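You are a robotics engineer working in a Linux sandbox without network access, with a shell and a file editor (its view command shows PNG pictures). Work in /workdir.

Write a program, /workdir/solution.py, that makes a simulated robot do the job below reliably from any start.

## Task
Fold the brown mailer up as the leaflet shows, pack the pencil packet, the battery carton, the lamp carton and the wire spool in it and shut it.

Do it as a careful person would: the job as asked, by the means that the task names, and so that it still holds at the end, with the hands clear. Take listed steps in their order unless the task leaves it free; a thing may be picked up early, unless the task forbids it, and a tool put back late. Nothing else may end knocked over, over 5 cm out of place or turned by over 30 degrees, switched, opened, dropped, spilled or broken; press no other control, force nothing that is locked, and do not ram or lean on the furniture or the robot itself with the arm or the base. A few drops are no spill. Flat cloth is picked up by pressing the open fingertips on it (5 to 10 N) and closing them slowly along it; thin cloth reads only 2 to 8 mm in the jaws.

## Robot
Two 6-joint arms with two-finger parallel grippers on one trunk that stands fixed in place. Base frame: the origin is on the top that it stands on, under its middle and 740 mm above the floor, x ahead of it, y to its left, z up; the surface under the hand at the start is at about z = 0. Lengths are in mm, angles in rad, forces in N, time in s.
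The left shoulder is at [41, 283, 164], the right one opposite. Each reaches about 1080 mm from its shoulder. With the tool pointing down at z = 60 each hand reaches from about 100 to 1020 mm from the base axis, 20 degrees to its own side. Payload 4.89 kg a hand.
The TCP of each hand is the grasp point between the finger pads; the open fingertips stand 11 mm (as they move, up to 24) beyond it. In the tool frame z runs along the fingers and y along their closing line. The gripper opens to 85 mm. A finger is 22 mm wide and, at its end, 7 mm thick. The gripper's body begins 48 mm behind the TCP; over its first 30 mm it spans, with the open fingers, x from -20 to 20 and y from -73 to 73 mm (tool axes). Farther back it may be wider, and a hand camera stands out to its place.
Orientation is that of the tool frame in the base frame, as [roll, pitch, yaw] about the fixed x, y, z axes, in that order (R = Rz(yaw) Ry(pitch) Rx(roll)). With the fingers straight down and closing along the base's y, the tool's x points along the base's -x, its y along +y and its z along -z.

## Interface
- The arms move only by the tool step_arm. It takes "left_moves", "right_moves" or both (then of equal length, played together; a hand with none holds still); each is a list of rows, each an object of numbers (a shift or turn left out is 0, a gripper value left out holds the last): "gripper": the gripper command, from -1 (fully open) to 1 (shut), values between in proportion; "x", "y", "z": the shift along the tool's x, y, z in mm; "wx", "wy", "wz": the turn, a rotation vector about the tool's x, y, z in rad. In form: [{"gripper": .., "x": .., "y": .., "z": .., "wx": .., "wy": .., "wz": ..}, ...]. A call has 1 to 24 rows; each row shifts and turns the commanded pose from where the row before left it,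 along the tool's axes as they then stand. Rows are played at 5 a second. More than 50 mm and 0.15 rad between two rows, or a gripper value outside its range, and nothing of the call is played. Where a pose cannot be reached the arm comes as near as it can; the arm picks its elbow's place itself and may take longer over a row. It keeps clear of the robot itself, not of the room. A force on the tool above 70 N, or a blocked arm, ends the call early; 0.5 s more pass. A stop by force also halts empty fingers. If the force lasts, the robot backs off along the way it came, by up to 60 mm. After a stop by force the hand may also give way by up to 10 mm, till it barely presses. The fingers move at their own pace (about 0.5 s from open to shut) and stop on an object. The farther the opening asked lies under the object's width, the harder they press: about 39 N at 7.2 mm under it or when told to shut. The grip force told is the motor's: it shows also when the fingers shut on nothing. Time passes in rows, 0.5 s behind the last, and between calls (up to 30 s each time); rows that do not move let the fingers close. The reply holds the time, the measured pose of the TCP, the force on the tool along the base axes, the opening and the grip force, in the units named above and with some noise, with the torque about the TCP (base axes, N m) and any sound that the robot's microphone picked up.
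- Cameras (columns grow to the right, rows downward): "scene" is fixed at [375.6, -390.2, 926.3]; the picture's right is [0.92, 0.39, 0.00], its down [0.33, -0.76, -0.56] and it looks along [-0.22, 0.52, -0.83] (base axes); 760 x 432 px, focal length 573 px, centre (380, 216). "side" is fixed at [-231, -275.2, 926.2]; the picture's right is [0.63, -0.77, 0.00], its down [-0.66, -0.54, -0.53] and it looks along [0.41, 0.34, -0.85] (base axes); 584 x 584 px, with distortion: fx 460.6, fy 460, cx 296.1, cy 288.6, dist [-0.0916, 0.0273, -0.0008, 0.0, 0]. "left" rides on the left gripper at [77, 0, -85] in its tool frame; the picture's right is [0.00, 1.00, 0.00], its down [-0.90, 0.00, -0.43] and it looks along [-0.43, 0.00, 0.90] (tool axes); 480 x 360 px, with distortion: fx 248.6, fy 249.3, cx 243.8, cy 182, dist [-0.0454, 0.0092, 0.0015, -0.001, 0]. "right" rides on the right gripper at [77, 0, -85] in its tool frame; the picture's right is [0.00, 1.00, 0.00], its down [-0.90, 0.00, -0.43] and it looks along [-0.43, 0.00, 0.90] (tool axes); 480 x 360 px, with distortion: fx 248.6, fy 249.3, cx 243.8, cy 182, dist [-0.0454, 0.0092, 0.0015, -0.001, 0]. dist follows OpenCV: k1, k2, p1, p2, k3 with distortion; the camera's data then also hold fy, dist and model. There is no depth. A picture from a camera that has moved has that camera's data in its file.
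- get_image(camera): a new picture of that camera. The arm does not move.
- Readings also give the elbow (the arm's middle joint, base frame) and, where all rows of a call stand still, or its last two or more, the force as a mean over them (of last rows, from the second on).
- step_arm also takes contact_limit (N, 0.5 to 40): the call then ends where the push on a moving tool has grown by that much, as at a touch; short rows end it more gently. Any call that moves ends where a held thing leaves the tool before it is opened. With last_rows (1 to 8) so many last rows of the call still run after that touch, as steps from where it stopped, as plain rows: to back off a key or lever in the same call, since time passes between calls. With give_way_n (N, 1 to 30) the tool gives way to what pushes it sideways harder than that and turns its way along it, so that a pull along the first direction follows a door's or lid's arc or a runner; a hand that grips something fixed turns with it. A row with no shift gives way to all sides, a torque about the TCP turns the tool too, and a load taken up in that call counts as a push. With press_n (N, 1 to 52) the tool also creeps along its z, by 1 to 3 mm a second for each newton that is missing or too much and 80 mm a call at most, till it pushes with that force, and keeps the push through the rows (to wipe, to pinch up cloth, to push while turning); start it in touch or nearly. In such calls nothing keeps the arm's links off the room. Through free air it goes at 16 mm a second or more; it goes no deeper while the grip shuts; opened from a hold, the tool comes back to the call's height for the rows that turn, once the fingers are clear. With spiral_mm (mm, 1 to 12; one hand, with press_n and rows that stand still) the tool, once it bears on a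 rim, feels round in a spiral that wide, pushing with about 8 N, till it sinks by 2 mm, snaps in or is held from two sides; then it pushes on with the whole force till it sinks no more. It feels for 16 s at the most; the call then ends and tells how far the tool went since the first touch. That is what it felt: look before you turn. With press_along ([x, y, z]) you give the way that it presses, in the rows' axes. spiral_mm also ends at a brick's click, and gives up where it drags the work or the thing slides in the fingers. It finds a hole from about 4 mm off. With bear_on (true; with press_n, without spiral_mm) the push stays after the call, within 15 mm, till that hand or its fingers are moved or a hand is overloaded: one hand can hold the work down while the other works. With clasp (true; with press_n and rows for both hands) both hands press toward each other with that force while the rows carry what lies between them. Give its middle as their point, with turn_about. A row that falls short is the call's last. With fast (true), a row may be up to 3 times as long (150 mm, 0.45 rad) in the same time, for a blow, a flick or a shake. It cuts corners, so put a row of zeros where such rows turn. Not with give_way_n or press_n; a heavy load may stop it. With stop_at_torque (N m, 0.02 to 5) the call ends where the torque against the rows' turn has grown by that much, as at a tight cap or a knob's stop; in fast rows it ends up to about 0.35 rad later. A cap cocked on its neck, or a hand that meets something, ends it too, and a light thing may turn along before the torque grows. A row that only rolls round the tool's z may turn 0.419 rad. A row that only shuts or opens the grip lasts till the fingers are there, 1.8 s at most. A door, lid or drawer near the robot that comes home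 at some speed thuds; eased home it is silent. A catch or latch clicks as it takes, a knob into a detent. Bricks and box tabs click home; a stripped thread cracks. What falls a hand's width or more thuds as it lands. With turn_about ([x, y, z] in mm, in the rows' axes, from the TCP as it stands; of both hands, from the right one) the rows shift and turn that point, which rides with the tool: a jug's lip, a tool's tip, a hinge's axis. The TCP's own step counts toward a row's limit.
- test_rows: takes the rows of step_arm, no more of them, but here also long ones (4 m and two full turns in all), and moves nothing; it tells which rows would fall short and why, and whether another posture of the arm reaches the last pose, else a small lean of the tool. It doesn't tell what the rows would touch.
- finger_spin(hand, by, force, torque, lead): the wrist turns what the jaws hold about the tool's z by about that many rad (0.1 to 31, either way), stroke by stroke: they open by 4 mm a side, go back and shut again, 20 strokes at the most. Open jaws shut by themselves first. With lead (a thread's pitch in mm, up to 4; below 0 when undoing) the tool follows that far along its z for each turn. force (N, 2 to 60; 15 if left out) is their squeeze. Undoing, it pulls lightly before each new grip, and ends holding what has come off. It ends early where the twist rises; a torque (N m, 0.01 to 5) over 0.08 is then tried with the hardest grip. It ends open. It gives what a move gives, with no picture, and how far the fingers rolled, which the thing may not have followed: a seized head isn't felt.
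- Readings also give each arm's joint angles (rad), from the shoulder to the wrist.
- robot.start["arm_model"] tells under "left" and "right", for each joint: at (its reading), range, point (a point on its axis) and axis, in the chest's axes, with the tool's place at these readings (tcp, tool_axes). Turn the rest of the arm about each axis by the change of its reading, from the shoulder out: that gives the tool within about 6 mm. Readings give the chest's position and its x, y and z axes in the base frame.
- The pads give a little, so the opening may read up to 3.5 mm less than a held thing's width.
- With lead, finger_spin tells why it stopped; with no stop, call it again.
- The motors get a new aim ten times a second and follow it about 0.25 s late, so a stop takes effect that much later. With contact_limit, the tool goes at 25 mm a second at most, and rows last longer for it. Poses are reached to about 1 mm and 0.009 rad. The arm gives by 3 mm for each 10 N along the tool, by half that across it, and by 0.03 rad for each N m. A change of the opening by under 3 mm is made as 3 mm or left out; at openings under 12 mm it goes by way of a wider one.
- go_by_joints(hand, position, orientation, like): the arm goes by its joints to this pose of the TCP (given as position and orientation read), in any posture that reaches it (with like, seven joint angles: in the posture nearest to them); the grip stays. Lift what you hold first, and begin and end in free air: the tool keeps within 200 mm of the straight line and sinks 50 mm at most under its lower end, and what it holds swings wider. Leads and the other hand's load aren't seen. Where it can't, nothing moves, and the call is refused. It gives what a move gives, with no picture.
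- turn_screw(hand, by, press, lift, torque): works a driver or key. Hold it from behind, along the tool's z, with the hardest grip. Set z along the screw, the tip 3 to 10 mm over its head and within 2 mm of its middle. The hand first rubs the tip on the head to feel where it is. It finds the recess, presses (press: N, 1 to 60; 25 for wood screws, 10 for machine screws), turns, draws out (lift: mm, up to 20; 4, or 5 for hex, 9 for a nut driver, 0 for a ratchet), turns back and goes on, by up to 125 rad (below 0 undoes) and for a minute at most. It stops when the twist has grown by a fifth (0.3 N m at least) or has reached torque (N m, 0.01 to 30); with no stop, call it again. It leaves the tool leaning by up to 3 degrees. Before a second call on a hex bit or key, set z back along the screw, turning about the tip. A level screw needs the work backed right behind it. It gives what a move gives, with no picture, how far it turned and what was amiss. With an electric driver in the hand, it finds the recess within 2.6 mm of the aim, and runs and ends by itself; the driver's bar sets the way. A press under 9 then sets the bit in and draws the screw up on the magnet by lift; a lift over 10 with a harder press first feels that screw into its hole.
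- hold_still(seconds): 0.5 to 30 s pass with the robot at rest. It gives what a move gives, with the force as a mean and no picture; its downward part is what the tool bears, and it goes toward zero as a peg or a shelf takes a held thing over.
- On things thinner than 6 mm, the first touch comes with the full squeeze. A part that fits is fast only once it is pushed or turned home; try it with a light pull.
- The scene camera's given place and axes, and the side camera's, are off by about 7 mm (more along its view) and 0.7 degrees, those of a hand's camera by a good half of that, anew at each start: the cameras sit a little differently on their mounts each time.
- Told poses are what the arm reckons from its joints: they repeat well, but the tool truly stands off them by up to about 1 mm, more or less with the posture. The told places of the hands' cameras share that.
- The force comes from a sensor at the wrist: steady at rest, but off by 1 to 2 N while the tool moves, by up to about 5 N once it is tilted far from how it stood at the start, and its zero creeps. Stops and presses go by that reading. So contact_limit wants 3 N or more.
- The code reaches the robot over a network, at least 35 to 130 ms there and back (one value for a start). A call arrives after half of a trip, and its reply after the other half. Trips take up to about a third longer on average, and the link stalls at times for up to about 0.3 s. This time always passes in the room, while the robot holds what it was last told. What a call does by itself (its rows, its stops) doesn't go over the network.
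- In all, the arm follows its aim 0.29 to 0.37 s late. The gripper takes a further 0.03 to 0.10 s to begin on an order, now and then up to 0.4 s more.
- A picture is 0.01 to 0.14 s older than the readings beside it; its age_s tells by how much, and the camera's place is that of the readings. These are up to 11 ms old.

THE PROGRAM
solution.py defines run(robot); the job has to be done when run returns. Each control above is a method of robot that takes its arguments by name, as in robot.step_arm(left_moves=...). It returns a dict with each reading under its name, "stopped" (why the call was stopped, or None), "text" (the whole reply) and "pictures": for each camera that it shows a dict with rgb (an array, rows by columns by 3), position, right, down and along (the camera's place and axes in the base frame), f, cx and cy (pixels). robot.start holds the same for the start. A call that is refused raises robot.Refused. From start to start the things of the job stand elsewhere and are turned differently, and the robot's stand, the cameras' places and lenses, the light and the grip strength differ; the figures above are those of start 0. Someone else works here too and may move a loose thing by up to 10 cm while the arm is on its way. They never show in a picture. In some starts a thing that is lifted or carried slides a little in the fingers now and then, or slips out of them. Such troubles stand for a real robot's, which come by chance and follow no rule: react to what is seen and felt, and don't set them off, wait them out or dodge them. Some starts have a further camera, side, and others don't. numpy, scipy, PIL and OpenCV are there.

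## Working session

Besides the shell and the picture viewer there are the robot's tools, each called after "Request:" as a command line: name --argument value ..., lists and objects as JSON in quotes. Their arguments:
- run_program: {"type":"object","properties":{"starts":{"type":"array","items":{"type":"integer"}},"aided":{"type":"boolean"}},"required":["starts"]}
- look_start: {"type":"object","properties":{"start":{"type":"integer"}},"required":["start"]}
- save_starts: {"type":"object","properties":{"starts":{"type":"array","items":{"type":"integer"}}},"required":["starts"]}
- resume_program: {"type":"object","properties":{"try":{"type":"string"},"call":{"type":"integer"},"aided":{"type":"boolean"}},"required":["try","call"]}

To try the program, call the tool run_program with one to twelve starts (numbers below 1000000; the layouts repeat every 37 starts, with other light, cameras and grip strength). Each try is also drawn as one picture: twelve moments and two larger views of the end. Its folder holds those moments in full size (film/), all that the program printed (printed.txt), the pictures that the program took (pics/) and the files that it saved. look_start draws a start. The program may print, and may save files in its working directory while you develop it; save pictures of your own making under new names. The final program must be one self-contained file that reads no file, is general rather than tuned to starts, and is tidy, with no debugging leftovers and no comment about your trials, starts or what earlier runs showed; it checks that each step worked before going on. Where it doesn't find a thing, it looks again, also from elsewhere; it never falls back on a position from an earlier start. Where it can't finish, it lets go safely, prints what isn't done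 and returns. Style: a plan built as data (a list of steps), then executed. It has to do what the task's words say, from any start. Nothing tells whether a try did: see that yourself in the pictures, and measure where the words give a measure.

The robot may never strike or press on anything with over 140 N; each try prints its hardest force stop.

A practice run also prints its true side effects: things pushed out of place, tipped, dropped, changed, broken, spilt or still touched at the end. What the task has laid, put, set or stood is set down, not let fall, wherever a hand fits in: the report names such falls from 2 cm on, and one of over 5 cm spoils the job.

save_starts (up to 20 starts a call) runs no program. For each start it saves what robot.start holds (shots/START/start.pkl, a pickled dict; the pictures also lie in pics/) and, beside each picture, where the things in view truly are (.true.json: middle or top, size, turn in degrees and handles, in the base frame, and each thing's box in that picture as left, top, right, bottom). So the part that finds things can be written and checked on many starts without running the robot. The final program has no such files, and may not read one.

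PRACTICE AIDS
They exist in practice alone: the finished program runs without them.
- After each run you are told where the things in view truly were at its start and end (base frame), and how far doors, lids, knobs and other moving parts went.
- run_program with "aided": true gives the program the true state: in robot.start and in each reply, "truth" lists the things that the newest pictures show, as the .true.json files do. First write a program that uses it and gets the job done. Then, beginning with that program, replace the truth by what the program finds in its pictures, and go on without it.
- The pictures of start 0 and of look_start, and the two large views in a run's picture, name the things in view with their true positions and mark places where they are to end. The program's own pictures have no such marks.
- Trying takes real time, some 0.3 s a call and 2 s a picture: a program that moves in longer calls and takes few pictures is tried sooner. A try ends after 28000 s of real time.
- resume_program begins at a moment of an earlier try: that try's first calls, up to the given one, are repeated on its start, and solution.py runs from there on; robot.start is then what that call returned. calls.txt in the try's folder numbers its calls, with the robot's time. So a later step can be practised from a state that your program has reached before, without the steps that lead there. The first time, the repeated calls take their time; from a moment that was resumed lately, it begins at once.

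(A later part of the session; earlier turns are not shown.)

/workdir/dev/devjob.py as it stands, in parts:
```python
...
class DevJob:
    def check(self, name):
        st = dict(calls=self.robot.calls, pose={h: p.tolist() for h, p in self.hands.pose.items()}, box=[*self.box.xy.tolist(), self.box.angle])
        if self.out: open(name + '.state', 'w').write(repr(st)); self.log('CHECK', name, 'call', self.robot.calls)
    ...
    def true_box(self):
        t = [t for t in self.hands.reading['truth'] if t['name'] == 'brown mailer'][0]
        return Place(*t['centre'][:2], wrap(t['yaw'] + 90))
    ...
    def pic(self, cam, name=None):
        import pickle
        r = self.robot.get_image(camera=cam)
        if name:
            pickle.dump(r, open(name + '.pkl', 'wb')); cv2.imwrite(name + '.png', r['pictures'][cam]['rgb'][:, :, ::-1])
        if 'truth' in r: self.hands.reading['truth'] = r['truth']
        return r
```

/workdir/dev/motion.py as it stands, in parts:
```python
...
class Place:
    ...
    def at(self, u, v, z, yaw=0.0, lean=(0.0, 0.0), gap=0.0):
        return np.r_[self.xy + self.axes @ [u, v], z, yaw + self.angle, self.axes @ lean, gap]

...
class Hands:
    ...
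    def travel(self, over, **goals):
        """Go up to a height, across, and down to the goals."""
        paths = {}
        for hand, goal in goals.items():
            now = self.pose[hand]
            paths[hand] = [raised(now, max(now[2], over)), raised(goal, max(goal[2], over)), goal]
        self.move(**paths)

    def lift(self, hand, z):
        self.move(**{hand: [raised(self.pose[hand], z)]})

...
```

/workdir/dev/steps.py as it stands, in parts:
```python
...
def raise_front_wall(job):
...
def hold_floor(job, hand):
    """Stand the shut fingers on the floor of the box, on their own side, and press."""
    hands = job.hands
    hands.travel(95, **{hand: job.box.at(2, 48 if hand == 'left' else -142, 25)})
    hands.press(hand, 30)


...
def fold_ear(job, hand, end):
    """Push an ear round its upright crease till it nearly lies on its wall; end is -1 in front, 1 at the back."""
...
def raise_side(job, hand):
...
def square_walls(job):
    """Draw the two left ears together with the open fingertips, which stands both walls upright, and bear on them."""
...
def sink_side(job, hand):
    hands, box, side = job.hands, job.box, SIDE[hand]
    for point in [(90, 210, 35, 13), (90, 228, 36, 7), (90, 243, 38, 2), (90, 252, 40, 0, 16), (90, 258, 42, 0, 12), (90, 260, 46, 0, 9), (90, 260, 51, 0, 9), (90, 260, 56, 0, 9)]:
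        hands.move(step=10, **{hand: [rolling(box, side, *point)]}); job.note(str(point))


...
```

```bash
cd /workdir; cat dev/motion.py; cat dev/steps.py
```

```text
import numpy as np
import cv2

HANDS = ('left', 'right')
OPEN = 85.0


class Trouble(Exception):
    """A step did not go as planned."""


# ---------------------------------------------------------------- poses

def turn(vector):
    """Rotation matrix of a rotation vector in degrees."""
    return cv2.Rodrigues(np.radians(np.array(vector, float)))[0]


def turn_vector(matrix):
    return cv2.Rodrigues(matrix)[0].ravel()


def unit(angle):
    return np.array([np.cos(np.radians(angle)), np.sin(np.radians(angle))])


def wrap(angle, period=360.0):
    return (angle + period / 2) % period - period / 2


def tip_length(gap):
    """How far the fingertips stand beyond the TCP at this opening."""
    return np.sqrt(57.5 ** 2 - (gap / 2 - 5.7) ** 2) - 33.3


def attitude(pose):
    """Tool axes of a pose: [x, y, z of the fingertips, yaw, lean to x, lean to y, opening]."""
    return turn([-pose[5], pose[4], 0]) @ turn([0, 0, pose[3]]) @ np.diag([-1.0, 1.0, -1.0])


def tool_frame(pose):
    axes = attitude(pose)
    return pose[:3] - tip_length(pose[6]) * axes[:, 2], axes


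def raised(pose, z):
    return np.r_[pose[:2], z, pose[3:]]


class Place:
    """A frame on the table; for the mailer, u points to the lid and v to the left."""

    def __init__(self, x, y, angle):
        self.xy = np.array([x, y], float)
        self.angle = float(angle)
        self.axes = turn([0, 0, angle])[:2, :2]

    def at(self, u, v, z, yaw=0.0, lean=(0.0, 0.0), gap=0.0):
        return np.r_[self.xy + self.axes @ [u, v], z, yaw + self.angle, self.axes @ lean, gap]

    def local(self, point):
        return self.axes.T @ (np.asarray(point)[:2] - self.xy)

    def shifted(self, u, v, turned=0.0):
        return Place(*(self.xy + self.axes @ [u, v]), self.angle + turned)

    def toward(self, other, share):
        return Place(*(self.xy + share * (other.xy - self.xy)), self.angle + share * (other.angle - self.angle))


TABLE = Place(0, 0, 0)


# ---------------------------------------------------------------- the two hands

class Hands:
    """Moves the hands through lists of poses and keeps track of where they were sent."""

    def __init__(self, robot):
        self.robot = robot
        self.reading = robot.start
        self.heard = ''
        self.pressing = set()
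        self.pose = {hand: np.r_[np.zeros(6), OPEN] for hand in HANDS}
        for hand in HANDS:
            self.pose[hand] = self.measured(hand)

    def measured(self, hand):
        roll, pitch, yaw = np.degrees(self.reading[hand + '_orientation'])
        axes = turn([0, 0, yaw]) @ turn([0, pitch, 0]) @ turn([roll, 0, 0])
        back = -axes[:, 2]
        lean = back[:2] * np.degrees(1 / np.sinc(np.arccos(min(back[2], 1.0)) / np.pi))
        camera = turn([lean[1], -lean[0], 0]) @ -axes[:, 0]
        old = self.pose[hand]
        yaw = old[3] + wrap(np.degrees(np.arctan2(camera[1], camera[0])) - old[3])
        return np.r_[self.reading[hand + '_position'] - tip_length(old[6]) * back, yaw, lean, old[6]]

    def force(self, hand):
        return np.array(self.reading[hand + '_force'])

    def opening(self, hand):
        return self.reading[hand + '_gripper_width']

    def move(self, step=45.0, touch=None, **paths):
        """Pass through the poses given for each hand; True if a touch ended the move."""
        self.pressing -= set(paths)
        tracks = {hand: [self.pose[hand]] for hand in paths}
        for goals in zip(*paths.values()):
            count = max(self.rows_needed(tracks[hand][-1], goal, step) for hand, goal in zip(paths, goals))
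            for hand, goal in zip(paths, goals):
                tracks[hand] += list(np.linspace(tracks[hand][-1], goal, count + 1)[1:])
        rows = {hand: [self.row(a, b) for a, b in zip(track, track[1:])] for hand, track in tracks.items()}
        total = len(next(iter(rows.values())))
        for first in range(0, total, 24):
            last = min(first + 24, total)
            call = {hand + '_moves': rows[hand][first:last] for hand in rows}
            if touch:
                call['contact_limit'] = touch
            self.reading = self.robot.step_arm(**call)
            self.heard += self.reading['text']
            for hand in rows:
                self.pose[hand] = tracks[hand][last]
            stopped = self.reading['stopped']
            astray = [hand for hand in rows if self.is_astray(hand)]
            if stopped or astray:
                holding = {hand: [self.pose[hand]] for hand in self.pressing}
                for hand in HANDS if stopped else astray:
                    self.pose[hand] = self.measured(hand)
                if stopped and touch:
                    if holding:
                        self.move(step=4, **holding)
                        self.pressing |= set(holding)
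                    return True
                raise Trouble(stopped or f'the {astray[0]} hand fell short of its pose')
        return False

    def is_astray(self, hand):
        miss = np.linalg.norm(self.measured(hand)[:3] - self.pose[hand][:3])
        return miss > 5 + 0.4 * np.linalg.norm(self.force(hand))

    @staticmethod
    def rows_needed(start, goal, step):
        change = goal - start
        angle = np.hypot(abs(change[3]), np.linalg.norm(change[4:6]))
        return int(max(1, np.ceil(np.linalg.norm(change[:3]) / step), np.ceil(angle / min(7.0, 0.5 * step))))

    @staticmethod
    def row(start, goal):
        (p0, r0), (p1, r1) = tool_frame(start), tool_frame(goal)
        values = np.r_[r0.T @ (p1 - p0), turn_vector(r0.T @ r1)]
        row = dict(zip(('x', 'y', 'z', 'wx', 'wy', 'wz'), map(float, values)))
        row['gripper'] = float(np.clip(1 - goal[6] / 42.6, -1, 1))
        return row

    def travel(self, over, **goals):
        """Go up to a height, across, and down to the goals."""
        paths = {}
        for hand, goal in goals.items():
            now = self.pose[hand]
            paths[hand] = [raised(now, max(now[2], over)), raised(goal, max(goal[2], over)), goal]
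        self.move(**paths)

    def lift(self, hand, z):
        self.move(**{hand: [raised(self.pose[hand], z)]})

    def press(self, hand, force=20.0, brace=(0.0, 0.0)):
        """Lower the fingertips onto the card till they hold it down; gives the height they are sent to."""
        pose, zero = self.pose[hand], self.force(hand)
        corner = resting(raised(pose, 0))[2]
        self.move(step=8, **{hand: [raised(pose, corner + 9), raised(pose, corner + 1)]})
        for _ in range(5):
            excess = self.force(hand) - zero - (*brace, force)
            if np.linalg.norm(excess) < 3.5:
                self.pressing.add(hand)
                return self.pose[hand][2] - corner
            self.move(step=3, **{hand: [self.pose[hand] + np.r_[excess / (4, 4, 2.8), np.zeros(4)]]})
        raise Trouble('the card could not be held down')

    def grip(self, hand, least, most):
        """Shut the fingers firmly on something whose thickness lies in this range."""
        shut = np.r_[self.pose[hand][:6], 0]
        for _ in range(3):
            self.move(**{hand: [shut]})
            width = self.opening(hand)
            if self.reading[hand + '_finger_force'] > 28:
                break
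            self.move(**{hand: [np.r_[shut[:6], max(width + 6, 12)]]})
        if not least <= width <= most:
            raise Trouble(f'the {hand} fingers shut to {width:.0f} mm')


# ---------------------------------------------------------------- folding

FINGER = 11.0           # half the width of a finger
FLAT_PLACE = Place(115, 200, -12)
WALL_PLACE = Place(266, 192, -14)
PACK_PLACE = Place(245, 62, -18)
SIDE = {'left': 1, 'right': -1}


job_note = lambda text: None


def other(hand):
    return 'right' if hand == 'left' else 'left'


def by_edge(pose, side=1):
    """Shift a pose so that the fingertips' edge away from the camera (-1) or toward it (1) is at its point."""
    return np.r_[pose[:3] - side * FINGER * attitude(pose)[:, 0], pose[3:]]


def resting(pose):
    """Raise a leaning pose so that the lowest corner of the shut fingertips is at its height."""
    axes = attitude(pose)
    return raised(pose, pose[2] + FINGER * abs(axes[2, 0]) + 7.5 * abs(axes[2, 1]))


def rub_up(hands, hand, crease, length, yaw, force=9.0, top=55):
    """Lift a flat flap by rubbing a fingertip up its edge; crease.u points out along the flap.

    Gives how much farther out than expected the edge was felt."""
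    def finger(out, z):
        return crease.at(FINGER + out, 0, z, yaw)

    def push():
        return (hands.force(hand) - zero)[:2] @ crease.axes[:, 0]

    hands.travel(80, **{hand: finger(length + 8, 20)})
    zero = hands.force(hand)
    hands.move(step=8, **{hand: [finger(length + 8, 4), finger(length + 8, -1)]})
    table = hands.measured(hand)[2]
    reach = length + 7.5
    while push() < force - 1:
        reach -= min(2.0, (force - push()) / 4)
        if reach < length - 14:
            raise Trouble('the edge of the card was not felt')
        hands.move(step=3, **{hand: [finger(reach, table - 0.1)]})
    shift = crease.local(hands.measured(hand))[0] - FINGER - length
    job_note('bite %.1f shift %.1f' % (length + shift - reach, shift))
    way = [finger(*(reach - shift) * unit(angle) + (shift, table)) for angle in range(5, top + 1, 5)]
    hands.move(step=length / 10, **{hand: way[:5]})
    job_note('rubbed')
    if push() < 1.5:
        raise Trouble('the flap slipped off the finger')
    hands.move(step=length / 10, **{hand: way[5:]})
    job_note('rubbed')
    return shift


def push_over(length, top):
    """(distance from the crease, height) of a fingertip that slips behind a lifted flap and pushes it over."""
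    radius = 0.73 * length
    arc = [radius * unit(angle) + 1.5 * unit(angle - 90) + (0, 1.5) for angle in np.linspace(90, top, int(top - 80) // 10 + 1)]
    return [(0.33 * length, radius + 1), (0.13 * length, radius)] + arc


def slide_blank(job):
    """Draw the flat blank away from the leaflet till a finger has room at the end of its tuck flap."""
    hands, box = job.hands, job.box
    excess = box.at(309, 0, 0)[0] - 380
    if excess > 0:
        start = box.at(178, -30, 20, 90)
        hands.travel(120, right=start)
        start[2] = hands.press('right', 12)
        hands.move(step=15, right=[start - np.r_[(excess + 10) / 0.72, np.zeros(6)]])
        hands.lift('right', 30)
        job.note('dragged')


def lift_flap(job):
    hands, box = job.hands, job.box
    v = np.clip(-20 - 1.2 * box.angle, -40, 10)
    hands.travel(60, right=resting(TABLE.at(*box.at(158, v, 30)[:3], 90 + box.angle, (-18, -18))))
    hands.press('right')
    box = job.box = box.shifted(rub_up(hands, 'left', box.shifted(237, v), 54, 0), 0)
    job.note('flap lifted')
    crease = box.shifted(237 + FINGER, v)
    hands.move(step=12, left=[crease.at(d, np.interp(d, [-10, 30], [25, 0]), z) for d, z in push_over(54, 110)])
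    job.note('flap pushed')
    hands.move(step=15, left=[crease.at(30, 25, 45), crease.at(30, 25, 75)])


def lid_point(box, wall, lid, depth, v=0.0, gap=0.0, tilt=0.0):
    """Pose of the left hand over the lid's end, for these directions of the back wall and the lid."""
    u, z = np.array([59.3, 1.5]) + 63.1 * unit(wall) + 114.6 * unit(lid) - depth * unit(lid - tilt)
    return box.at(u, v, z, -90, (90 - lid + tilt, 0), gap)


def stand_lid(job):
    hands, box = job.hands, job.box
    v = 45
    hands.travel(75, left=box.at(245, v, 7, -90, gap=70))
    hands.move(step=4, left=[box.at(237, v, 7, -90, gap=30), box.at(237, v, 7, -90), box.at(237, v, 7, -90)])
    job.note('flap gripped %.1f' % hands.opening('left'))
    hands.move(right=[raised(hands.pose['right'], 25), box.at(78, -55, 25, 30, (-10, -15))])
    hands.move(step=15, left=[box.toward(FLAT_PLACE, share).at(237, v, 8, -90) for share in np.linspace(0.2, 1, 5)],
               right=[box.toward(FLAT_PLACE, share).at(78, -55, 25, 30, (-10, -15)) for share in np.linspace(0.2, 1, 5)])
    box = job.box = FLAT_PLACE
    job.note('placed')
    hands.press('right', 14)
    hands.move(step=15, left=[box.at(122.4 + 114.6 * unit(a)[0], v, 7 + 114.6 * unit(a)[1], -90) for a in np.arange(7.5, 91, 7.5)])
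    job.note('lid up')
    hands.move(step=5, left=[lid_point(box, 0, 90, -5, v, 12), lid_point(box, 0, 90, -5, v, 12), lid_point(box, 0, 90, 14, v, 12)])
    job.note('slid down')
    hands.move(left=[lid_point(box, 0, 90, 14, v)])
    job.note('first')
    hands.grip('left', 1.5, 6)
    job.note('lid gripped %.1f' % hands.opening('left'))
    hands.lift('right', 25)


def raise_back_wall(job):
    hands, box = job.hands, job.box
    v = 45
    holder = resting(WALL_PLACE.at(-3, -15, 20, 20, (-18, -12)))
    hands.move(step=20, left=[lid_point(WALL_PLACE, 1, 90, 14, v)], right=[holder])
    box = job.box = WALL_PLACE
    hands.press('right')
    job.note('at wall place')
    rising = [(wall, 90, wall / 6) for wall in range(10, 91, 10)] + [(105, 87, 15), (115, 85, 10), (125, 84, 5)]
    hands.move(step=10, left=[lid_point(box, wall, lid, 14, v, tilt=tilt) for wall, lid, tilt in rising])
    job.note('over')
    hands.move(right=[raised(holder, 15), holder + [-50, -90, 30, 0, 0, 0, 0]])
    hands.move(step=6, left=[lid_point(box, wall, lid, 14, v, tilt=3) for wall, lid in ((140, 87), (152, 90), (163, 92))])
    job.note('pressed')
    hands.move(step=8, left=[lid_point(box, wall, lid, 14, v) for wall, lid in ((150, 90), (135, 87), (120, 83), (105, 78), (85, 68))])
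    job.note('back')
    hands.move(left=[lid_point(box, 85, 68, 14, v, 30), lid_point(box, 85, 68, 14, v, 60), lid_point(box, 85, 68, -75, v, 60)])
    job.note('let go')
    job.box = box.shifted(-5, 0)


def raise_front_wall(job):
    hands, box = job.hands, job.box
    hands.move(right=[box.at(-90, -110, 80, 90), box.at(-120, -90, 80, 180)])
    hands.travel(250, left=box.at(17, 14, 25))
    hands.press('left', 36, 8 * box.axes[:, 0])
    job.note('held')
    box = job.box = box.shifted(-rub_up(hands, 'right', box.shifted(-59, -55, 180), 60.5, 0, 13), 0)
    way = []
    for d, z in push_over(60.5, 166):
        share = np.interp(d, [-10, 30], [1, 0])
        way.append(box.at(-59 - FINGER - d, -55 - 15 * share, z + 2 * share, 180, (0, -18 * share)))
    hands.move(step=10, right=way)
    job.note('wall pushed')
    hands.move(step=12, right=way[-2:1:-1])
    hands.move(step=3, right=[way[1], way[0]])
    hands.move(right=[way[0] + [-10, -20, 40, 0, 0, 0, 0]])
    job.note('wall left')


def hold_floor(job, hand):
    """Stand the shut fingers on the floor of the box, on their own side, and press."""
    hands = job.hands
    hands.travel(95, **{hand: job.box.at(2, 48 if hand == 'left' else -142, 25)})
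    hands.press(hand, 30)


def backed(pose, distance):
    """The pose drawn back along the fingers."""
    return np.r_[pose[:3] - distance * attitude(pose)[:, 2], pose[3:]]


def against(box, point, normal, yaw, lean, overlap=30.0):
    """Pose of shut fingers that touch a panel at a point; normal points from the panel to them."""
    pose = box.at(*point, yaw, lean)
    normal = np.r_[box.axes @ normal[:2], normal[2]]
    x, y, z = attitude(pose).T @ normal
    pose[:3] += normal * (1.5 + FINGER * abs(x) + 7.5 * abs(y) + overlap * max(z, 0))
    return pose


# The yaw and the lean (along u, outward) of the hand that folds an ear: as it starts, and from half way on.
EAR_ATTITUDES = {('right', -1): ((90, 0, 5), (0, 0, 14)), ('right', 1): ((90, -10, 28), (0, 0, 12)),
                 ('left', -1): ((0, 25, 0), (0, 18, 4)), ('left', 1): ((90, -12, 28), (0, 0, 4))}


def fold_ear(job, hand, end):
    """Push an ear round its upright crease till it nearly lies on its wall; end is -1 in front, 1 at the back."""
    hands, box, side = job.hands, job.box, SIDE[hand]
    first, last = np.array(EAR_ATTITUDES[hand, end]) * (-side, 1, side)
    up, inward, out = np.array([[end * 0.34, 0, 0.94], [-end * 0.94, 0, 0.34], [0, side, 0]])

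    def finger(angle):
        along, normal = unit(angle) @ [out, inward], unit(angle - 90) @ [out, inward]
        point = (end * 59, side * 94.5, 1.5) + np.interp(angle, [0, 60, 100, 140], [40, 24, 16, 9]) * up + 42 * along
        yaw, *lean = first + np.interp(angle, [10, 80], [0, 1]) * (last - first)
        return against(box, point, normal, yaw, lean, 16)

    start = finger(-26)
    hands.travel(110, **{hand: backed(start, 70) if end > 0 else start})
    hands.move(step=15, **{hand: [start] + [finger(angle) for angle in np.linspace(-5, 162, 11)]})
    job.note('ear pushed')
    hands.move(step=15, **{hand: [finger(angle) for angle in (145, 128, 110, 90, 68)] + [backed(finger(60), 80)]})
    job.note('ear left')


def rolling(box, side, outer, inner, reach, lean, gap=None, yaw=0):
    """Pose with the inner fingertip on the inner wall, so far from its crease, for these directions of both walls."""
    point = 62.8 * unit(outer) + 7.5 * unit(outer + 12) + reach * unit(inner) + 1.5 * unit(inner - 90) + (0, 1.5)
    point += np.interp(inner, [140, 165], [np.interp(yaw, [0, 45], [7.5, FINGER]), 0]) * unit(-lean)
    gap = (1.5 - point[0]) / unit(lean)[0] if gap is None else gap
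    d, z = point + gap / 2 * unit(-lean)
    return box.at(0, side * (98.2 + d), z, -side * yaw, (0, side * lean), gap)


def raise_side(job, hand):
    hands, box, side = job.hands, job.box, SIDE[hand]
    shift = rub_up(hands, hand, box.shifted(0, side * 168.5, side * 90), 60, -180 * side, 8, 45)
    box = job.box = box.shifted(0, side * shift)
    job.note('side lifted %.1f' % shift)
    way = [(0, 52, 58, 12, 0, 90), (0, 58, 48, 22, 0, 90), (0, 64, 36, 28, 0, 90), (0, 68, 26, 28, 0, 90), (15, 83, 25, 28, 0, 90), (30, 98, 24, 28, 0, 90),
           (42, 110, 24, 28, 0, 45), (55, 121, 24, 28, 0), (70, 138, 29, 28, 40), (82, 154, 33, 28, 42), (90, 170, 33, 27), (90, 190, 34, 20)]
    for point in way:
        hands.move(step=10, **{hand: [rolling(box, side, *point)]}); job.note(str(point))


def square_walls(job):
    """Draw the two left ears together with the open fingertips, which stands both walls upright, and bear on them."""
    hands, box = job.hands, job.box

    def tips(gap, clear):
        return box.at(0, 96, np.interp(gap, [10, 23, 46, 67, 85], [49.5, 53.5, 61, 65, 67]) + clear, -90, (0, -8), gap)

    hands.move(left=[raised(hands.pose['left'], 90), tips(OPEN, 25)])
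    hands.move(step=5, left=[tips(OPEN, 5), tips(OPEN, -5)])
    job.note('landed')
    for gaps in np.split(np.linspace(81, 13, 18), 3):
        hands.move(left=[tips(gap, -5) for gap in gaps])
        job.note('drawn')
    hands.pressing.add('left')


def sink_side(job, hand):
    hands, box, side = job.hands, job.box, SIDE[hand]
    for point in [(90, 210, 35, 13), (90, 228, 36, 7), (90, 243, 38, 2), (90, 252, 40, 0, 16), (90, 258, 42, 0, 12), (90, 260, 46, 0, 9), (90, 260, 51, 0, 9), (90, 260, 56, 0, 9)]:
        hands.move(step=10, **{hand: [rolling(box, side, *point)]}); job.note(str(point))


def come_out(job):
    """Bring the hands over the leaflet and out from under the shelf."""
    hands = job.hands
    hands.move(**{hand: [raised(hands.pose[hand], 290)] for hand in HANDS})
    hands.move(left=[TABLE.at(340, 300, 290, gap=OPEN)], right=[TABLE.at(340, -160, 290, gap=OPEN)])
```

```bash
cd /workdir; cat dev/devjob.py; cat dev/mk; ls dev runs | head -100
```

```text
np.set_printoptions(suppress=True, linewidth=200)


class Counter:
    def __init__(self, robot): self._r = robot; self.calls = 0; self.start = robot.start; self.Refused = robot.Refused
    def __getattr__(self, name):
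        f = getattr(self._r, name)
        def call(*a, **k):
            self.calls += name != 'report'
            return f(*a, **k)
        return call


class DevJob:
    def check(self, name):
        st = dict(calls=self.robot.calls, pose={h: p.tolist() for h, p in self.hands.pose.items()}, box=[*self.box.xy.tolist(), self.box.angle])
        if self.out: open(name + '.state', 'w').write(repr(st)); self.log('CHECK', name, 'call', self.robot.calls)
    def resume(self, st):
        self.robot.calls = st['calls']; self.hands.pose = {h: np.array(p) for h, p in st['pose'].items()}; self.box = Place(*st['box'])
    def __init__(self, robot, out=None):
        robot = Counter(robot); globals()['job_note'] = self.note
        self.robot = robot; self.hands = Hands(robot); self.out = out; self.box = None; self.marks = []
        self.verbose = False; inner = self.hands.move
        def move(*a, **k):
            try: return inner(*a, **k)
            finally:
                if self.verbose:
                    H = self.hands
                    self.note('   ' + ' '.join('%s%s%s w%.1f' % (h[0], np.round(H.pose[h][:3], 1), np.round(H.measured(h)[:3] - H.pose[h][:3], 1), H.opening(h)) for h in HANDS if h in k or np.linalg.norm(H.force(h)) > 4) + ' ' + (H.reading['stopped'] or '')[:self.verbose])
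        self.hands.move = move
    def log(self, *a):
        print(*a, file=self.out, flush=True)
    def true_box(self):
        t = [t for t in self.hands.reading['truth'] if t['name'] == 'brown mailer'][0]
        return Place(*t['centre'][:2], wrap(t['yaw'] + 90))
    def note(self, text=''):
        r = self.hands.reading; T = {t['name']: t for t in r.get('truth', [])}; m = T.get('brown mailer'); self.marks.append(r['clock'])
        ang = ' '.join('%s=%.0f' % (''.join(w[0] for w in n.split()[2:]), t['now']) for n, t in T.items() if 'now' in t and 'mailer' in n and abs(t['now']) > 0.5)
        where = '(%.0f %.0f %.0f|%.0f t%.0f)' % (*m['centre'], wrap(m['yaw'] + 90), m.get('tilt', 0)) if m else ''
        f = ' '.join('%s%s' % (h[0].upper(), np.round(self.hands.force(h)).astype(int)) + ('w%.1f/%.0f' % (self.hands.opening(h), r[h + '_finger_force']) if 1 < self.hands.opening(h) and r[h + '_finger_force'] > 3 else '') for h in HANDS)
        snd = [l for l in self.hands.heard.split('\n') if 'sound' in l.lower()]; self.hands.heard = ''
        self.log('%.1f' % r['clock'], text, where, ang, f, snd or '', self.robot.report() if self.out is None else '')
    def pic(self, cam, name=None):
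        import pickle
        r = self.robot.get_image(camera=cam)
        if name:
            pickle.dump(r, open(name + '.pkl', 'wb')); cv2.imwrite(name + '.png', r['pictures'][cam]['rgb'][:, :, ::-1])
        if 'truth' in r: self.hands.reading['truth'] = r['truth']
        return r
#!/bin/bash
# usage: mk [run-number state-name] < body of run()
cd /workdir/dev; { cat motion.py steps.py devjob.py; echo; echo; echo 'def run(robot):'; echo "    job = DevJob(robot, open('log.txt', 'w')); hands = job.hands"
if [ -n "$1" ]; then echo "    job.resume($(cat ../runs/$1*/$2.state))"; fi
echo '    try:'; sed 's/^/        /'; echo '    except Trouble as e:'; echo "        job.log('TROUBLE', e, [l[:260] for l in hands.reading['text'].split('\\n') if not l.startswith(('left_','right_','chest','clock'))][:3]); job.note('trouble')"; } > ../solution.py
dev:
L
S
base0.py
base1.py
cam.py
devjob.py
harness.py
kin.py
localsim.py
mk
motion.py
reach.py
steps.py
t0.py
t1.py
t2.py
t3.py
t4.py
t5.py

runs:
002_start0
003_start2
004_start2
005_start2
006_start2
007_start2
008_start15
009_start2
010_start2
011_start2
012_start2
013_start2
014_start2
015_start2
016_start2
017_start2
018_start2
019_start2
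020_start2
021_start2
022_start2
023_start2
024_start2
025_start2
026_start2
027_start2
028_start2
029_start2
030_start2
031_start2
032_start2
033_start2
034_start2
035_start2
036_start2
037_start2
038_start2
039_start2
040_start2
041_start2
042_start2
043_start2
044_start2
045_start2
```

View /workdir/start0/pics/000_side.png

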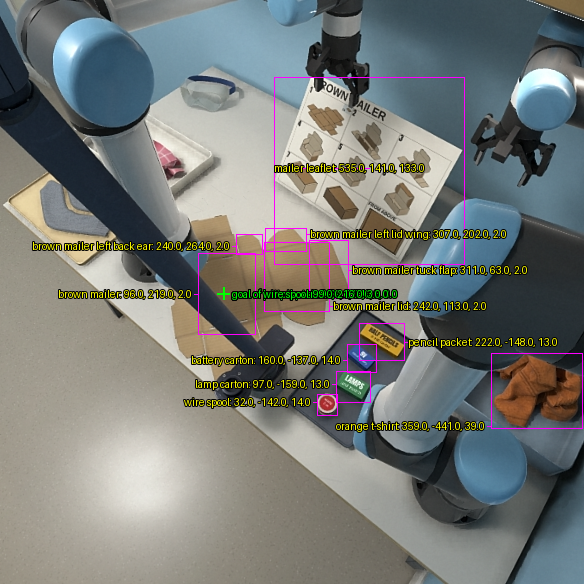

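```bash
cd /workdir; cat runs/045*/log.txt; cat runs/045*/back.state; cat dev/harness.py dev/t1.py dev/t4.py dev/t5.py; cat dev/L dev/S
```

```text
83.0 at wall place (263 193 2|-14 t0) tf=2 l=87 bw=2 L[0 2 2]w3.3/40 R[ 1  0 19]  
88.0 over (263 193 2|-14 t0) tf=-3 bw=122 l=-40 L[2 0 4]w3.3/40 R[ 0  1 19]  
92.3 pressed (257 194 2|-14 t0) l=-56 rbe=-17 bw=146 L[-1  2 43]w2.7/39 R[1 0 0]  
96.7 back (262 193 2|-14 t0) tf=1 l=-13 rbe=-8 bw=81 L[-2  1  0]w2.7/40 R[1 0 0]  
98.9 let go (262 193 2|-14 t0) tf=14 rbe=-8 l=-13 bw=74 L[-1  1  1] R[1 0 0]  
CHECK back call 49
114.4 held (262 193 2|-14 t0) bw=74 lbe=-8 l=-13 rbe=-8 L[ 6  0 37] R[0 0 0]  
123.2 bite 4.6 shift 3.0 (261 193 2|-14 t0) bw=74 lbe=-8 l=-13 rbe=-8 L[ 5  0 37] R[-12   4   3]  
125.0 rubbed (262 193 2|-14 t0) bw=74 fw=21 lbe=-8 l=-13 rbe=-8 L[ 6 -1 37] R[-13   5   0]  
TROUBLE the right hand fell short of its pose ['right hand out of reach, approached as far as the arm can: row 5 (row 5: the arm would meet the other arm; short by 3.0 mm and 0.0 rad)', "right joints allow a turn about the tool's z of: [1.222, -0.175]"]
126.8 trouble (262 193 2|-14 t0) bw=74 fw=46 lbe=-8 l=-13 rbe=-8 L[ 6 -1 37] R[-10   2   5]  
{'calls': 49, 'pose': {'left': [408.6768416595963, 202.80428133778554, 240.15394427545203, -104.0, 21.34650597807192, -5.32228170319269, 60.0], 'right': [209.460284387177, 88.17132979265907, 54.59449292419758, 6.0, -20.36838582016395, -7.288954594517939, 0.0]}, 'box': [262.0, 193.0, -14.0]}import sys,time,os; sys.path.insert(0,'/workdir/dev')
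from localsim import *
import types
np.set_printoptions(precision=1,suppress=True,linewidth=200)
def load():
    m=types.ModuleType('main'); src=''.join(open('/workdir/dev/'+f).read() for f in('motion.py','steps.py','devjob.py')); exec(compile(src,'main','exec'),m.__dict__); return m
def sheet(r,times=None,n=12,az=-90,el=8,at=None,scale=.9,cols=4,name='a',arms=False,t0=0,t1=1e9,W=400,Hh=330):
    F=[f for f in r.film if t0<=f[0]<=t1]; T=np.array([f[0] for f in F])
    if times is None: times=np.linspace(T[0],T[-1],n)
    ims=[]
    for t in times:
        f=F[np.argmin(abs(T-t))]; c=f[1][r.m.geom('base').id]*1000+np.array(at if at is not None else [60,0,120.])
        for a,e in zip(np.atleast_1d(az),np.atleast_1d(el)): ims.append(r.draw(f,c,a,e,scale,W,Hh,arms=arms))
    while len(ims)%cols: ims.append(ims[0]*0)
    cv2.imwrite(f'/workdir/tmp/{name}.png',np.vstack([np.hstack(ims[i:i+cols]) for i in range(0,len(ims),cols)]))
def store(name,r,job): pickle.dump((r.save(),job.hands.pose,(*job.box.xy,job.box.angle)),open(f'/workdir/tmp/{name}.st','wb'))
def restore(m,name):
    b,pose,box=pickle.load(open(f'/workdir/tmp/{name}.st','rb')); r=LocalRobot.load(b); job=m.DevJob(r); job.hands.pose=pose; job.box=m.Place(*box); r.film=[]; r.report(); return r,job
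from harness import *
m=load(); r=LocalRobot(75,200,-12); job=m.DevJob(r); job.box=job.true_box(); r.film=[]
job.hands.travel(340,left=m.TABLE.at(330,250,200),right=m.TABLE.at(200,50,200)); r.report()
job.verbose=20*len(sys.argv[1:])
try: m.lift_flap(job); m.stand_lid(job); m.raise_back_wall(job)
except m.Trouble as e: print('TROUBLE',e)
store('back',r,job)
from harness import *
def setj(r,n,th,s,broken=True):
    i=list(r.J).index(n); r.d.qpos[r.adr[i]]=np.radians(th); r.m.qpos_spring[r.adr[i]]=np.radians(s); r.smax[i]=max(s,r.smax[i]); r.broken[i]=broken
if __name__=='__main__':
    m=load(); r=LocalRobot(266,192,-14); job=m.DevJob(r); job.box=job.true_box(); r.film=[]
    job.hands.travel(340,left=job.box.at(12,12,250,0),right=job.box.at(-90,-110,100,180))
    for a in (('lid',-10,-3),('tuck flap',2,10),('back wall',73,70),('front wall',76,69),('left front ear',-16,-8),('right front ear',-16,-8)): setj(r,*a)
    r.hold_still(.5); job.hands.reading=r.reply(); job.box=job.true_box(); r.report()
    try:
        m.hold_floor(job,'left'); m.fold_ear(job,'right',-1); m.fold_ear(job,'right',1)
        job.hands.travel(120,left=job.box.at(0,150,120)); m.hold_floor(job,'right'); m.fold_ear(job,'left',-1); m.fold_ear(job,'left',1)
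        job.hands.travel(120,right=job.box.at(0,-200,120)); m.hold_floor(job,'left'); store('ears',r,job)
    except m.Trouble as e: print('TROUBLE',e); job.note()
from t4 import *
m=load(); r,job=restore(m,'ears')
try: m.raise_side(job,'right'); store('raised',r,job); m.square_walls(job); m.sink_side(job,'right')
except m.Trouble as e: print('TROUBLE',e); job.note()
sheet(r,job.marks[16:20],az=[80,168],el=[8,3],scale=1.3,at=[0,0,70],W=330,Hh=230,cols=4)
#!/bin/bash
cat $(ls -d /workdir/runs/* | tail -1)/log.txt
#!/bin/bash
# strip of film frames of the newest run
cd /workdir; ls $(ls -d runs/* | tail -1)/film
```

```bash
cd /workdir; sed -i 's/hands.travel(250, left=box.at(17, 14, 25))/hands.travel(250, left=box.at(18, 10, 25, -22))/' dev/steps.py; cd dev; ./mk 045 back <<'E'
job.pic('side'); job.box=job.true_box(); raise_front_wall(job); job.check('front')
hold_floor(job,'left'); fold_ear(job,'right',-1); fold_ear(job,'right',1); job.check('rears')
hands.travel(120,left=job.box.at(0,90,120)); hold_floor(job,'right'); fold_ear(job,'left',-1); fold_ear(job,'left',1); hands.lift('right',60); hold_floor(job,'left'); job.check('ears')
job.box=job.true_box()
raise_side(job,'right'); job.check('raised'); square_walls(job); job.check('square'); sink_side(job,'right'); job.check('rolled')
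E
```

```text
(no output)
```

Request:
resume_program --try "045_start2" --call 49 --aided true

```text
start 2: the program ran to its end; ended at 125 s after 16 calls; force stops 0; side effects: kit box is still touched; kit box front is still touched; picture: runs/046_start2/film.png
truly, at the start (base frame, mm): brown mailer middle [158.0, 210.0, 2.0], turned -99.0 degrees; pencil packet middle [211.0, -168.0, 13.0], turned -87.0 degrees; brown mailer inside top [162.0, 209.0, 3.0], turned -99.0 degrees; battery carton middle [149.0, -156.0, 14.0], turned -95.0 degrees; lamp carton middle [86.0, -178.0, 13.0], turned -84.0 degrees; wire spool middle [21.0, -159.0, 14.0], turned -90.0 degrees; mailer leaflet middle [551.0, 135.0, 133.0], turned -109.0 degrees; brown mailer tuck flap middle [420.0, 169.0, 2.0], turned to -0.0 degrees (shut 90.0, open 0.0); brown mailer lid middle [335.0, 182.0, 2.0], turned to -0.0 degrees (shut 90.0, open 0.0); brown mailer left lid wing middle [353.0, 291.0, 2.0], turned to 0.0 degrees (shut 90.0, open 0.0); brown mailer right lid wing middle [319.0, 73.0, 2.0], turned to 0.0 degrees (shut 90.0, open 0.0); calculator middle [620.0, -475.0, 10.0], turned -102.0 degrees; brown mailer back wall middle [248.0, 196.0, 2.0], turned to -0.0 degrees (shut 90.0, open 0.0); brown mailer left back ear middle [265.0, 316.0, 2.0], turned to 0.0 degrees (shut 90.0, open 0.0); brown mailer right back ear middle [227.0, 76.0, 2.0], turned to 0.0 degrees (shut 90.0, open 0.0); orange t-shirt middle [359.0, -441.0, 39.0], its own corners (two of the hem, then the upper outer ends) [[419.0, -417.0, 5.0], [368.0, -464.0, 5.0], [251.0, -430.0, 5.0], [334.0, -402.0, 5.0]], the middle of its top edge [343.0, -419.0, 80.0], 17% lying open
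truly, at the end (base frame, mm): brown mailer middle [262.0, 193.0, 2.0], turned -104.0 degrees; pencil packet middle [211.0, -168.0, 13.0], turned -87.0 degrees; brown mailer inside top [266.0, 192.0, 3.0], turned -104.0 degrees; battery carton middle [149.0, -156.0, 14.0], turned -95.0 degrees; lamp carton middle [86.0, -178.0, 13.0], turned -84.0 degrees; wire spool middle [21.0, -159.0, 14.0], turned -90.0 degrees; brown mailer back wall middle [328.0, 177.0, 32.0], turned to 73.9 degrees (shut 90.0, open 0.0); brown mailer front wall middle [178.0, 214.0, 17.0], turned to 29.2 degrees (shut 90.0, open 0.0); brown mailer right front ear middle [150.0, 96.0, 16.0], turned to 0.2 degrees (shut 90.0, open 0.0); brown mailer lid middle [363.0, 168.0, 112.0], turned to -12.8 degrees (shut 90.0, open 0.0); brown mailer left back ear middle [360.0, 293.0, 29.0], turned to -8.0 degrees (shut 90.0, open 0.0); brown mailer left outer wall middle [293.0, 319.0, 2.0], turned to 0.1 degrees (shut 90.0, open 0.0); brown mailer right back ear middle [302.0, 59.0, 29.0], turned to -8.0 degrees (shut 90.0, open 0.0); brown mailer right outer wall middle [231.0, 67.0, 2.0], turned to 0.0 degrees (shut 90.0, open 0.0); brown mailer left front ear middle [208.0, 331.0, 16.0], turned to 0.1 degrees (shut 90.0, open 0.0); brown mailer left wall top middle [302.0, 353.0, 2.0], turned to 0.0 degrees (shut 90.0, open 0.0)
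truly, parts that move: brown mailer tuck flap turns from 90 (shut) to 0 (open) degrees: -0 at the start, -3.2 to 14.5 on the way, 14.5 at the end; brown mailer lid turns from 90 (shut) to 0 (open) degrees: -0 at the start, -56.3 to 88.8 on the way, -12.8 at the end; brown mailer left lid wing turns from 90 (shut) to 0 (open) degrees: 0 at the start, 0 to 0.4 on the way, 0.4 at the end; brown mailer right lid wing turns from 90 (shut) to 0 (open) degrees: 0 at the start, 0 to 0.4 on the way, 0.4 at the end; brown mailer back wall turns from 90 (shut) to 0 (open) degrees: -0 at the start, -0 to 146 on the way, 73.9 at the end; brown mailer left back ear turns from 90 (shut) to 0 (open) degrees: 0 at the start, -8 to 0.2 on the way, -8 at the end; brown mailer right back ear turns from 90 (shut) to 0 (open) degrees: 0 at the start, -16.7 to 0.3 on the way, -8 at the end; brown mailer right outer wall turns from 90 (shut) to 0 (open) degrees: 0.2 at the start, 0 to 0.2 on the way, 0 at the end
```

```bash
cd /workdir; dev/L
```

```text
114.0 held (262 193 2|-14 t0) bw=74 l=-13 lbe=-8 rbe=-8 L[ 8 -1 33] R[1 0 0]  
122.0 bite 4.2 shift 2.8 (262 193 2|-14 t0) bw=74 l=-13 lbe=-8 rbe=-8 L[ 7 -1 34] R[-12   4   3]  
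123.8 rubbed (262 193 2|-14 t0) bw=74 fw=20 l=-13 lbe=-8 rbe=-8 L[ 8 -2 33] R[-12   4  -1]  
TROUBLE the right hand fell short of its pose ['right hand out of reach, approached as far as the arm can: row 3 (row 3: the arm would meet the other arm; short by 5.0 mm and 0.0 rad)', "right joints allow a turn about the tool's z of: [3.142, -1.396]"]
125.2 trouble (262 193 2|-14 t0) bw=74 fw=29 l=-13 lbe=-8 rbe=-8 L[ 8 -1 33] R[-13   4   3]  
```

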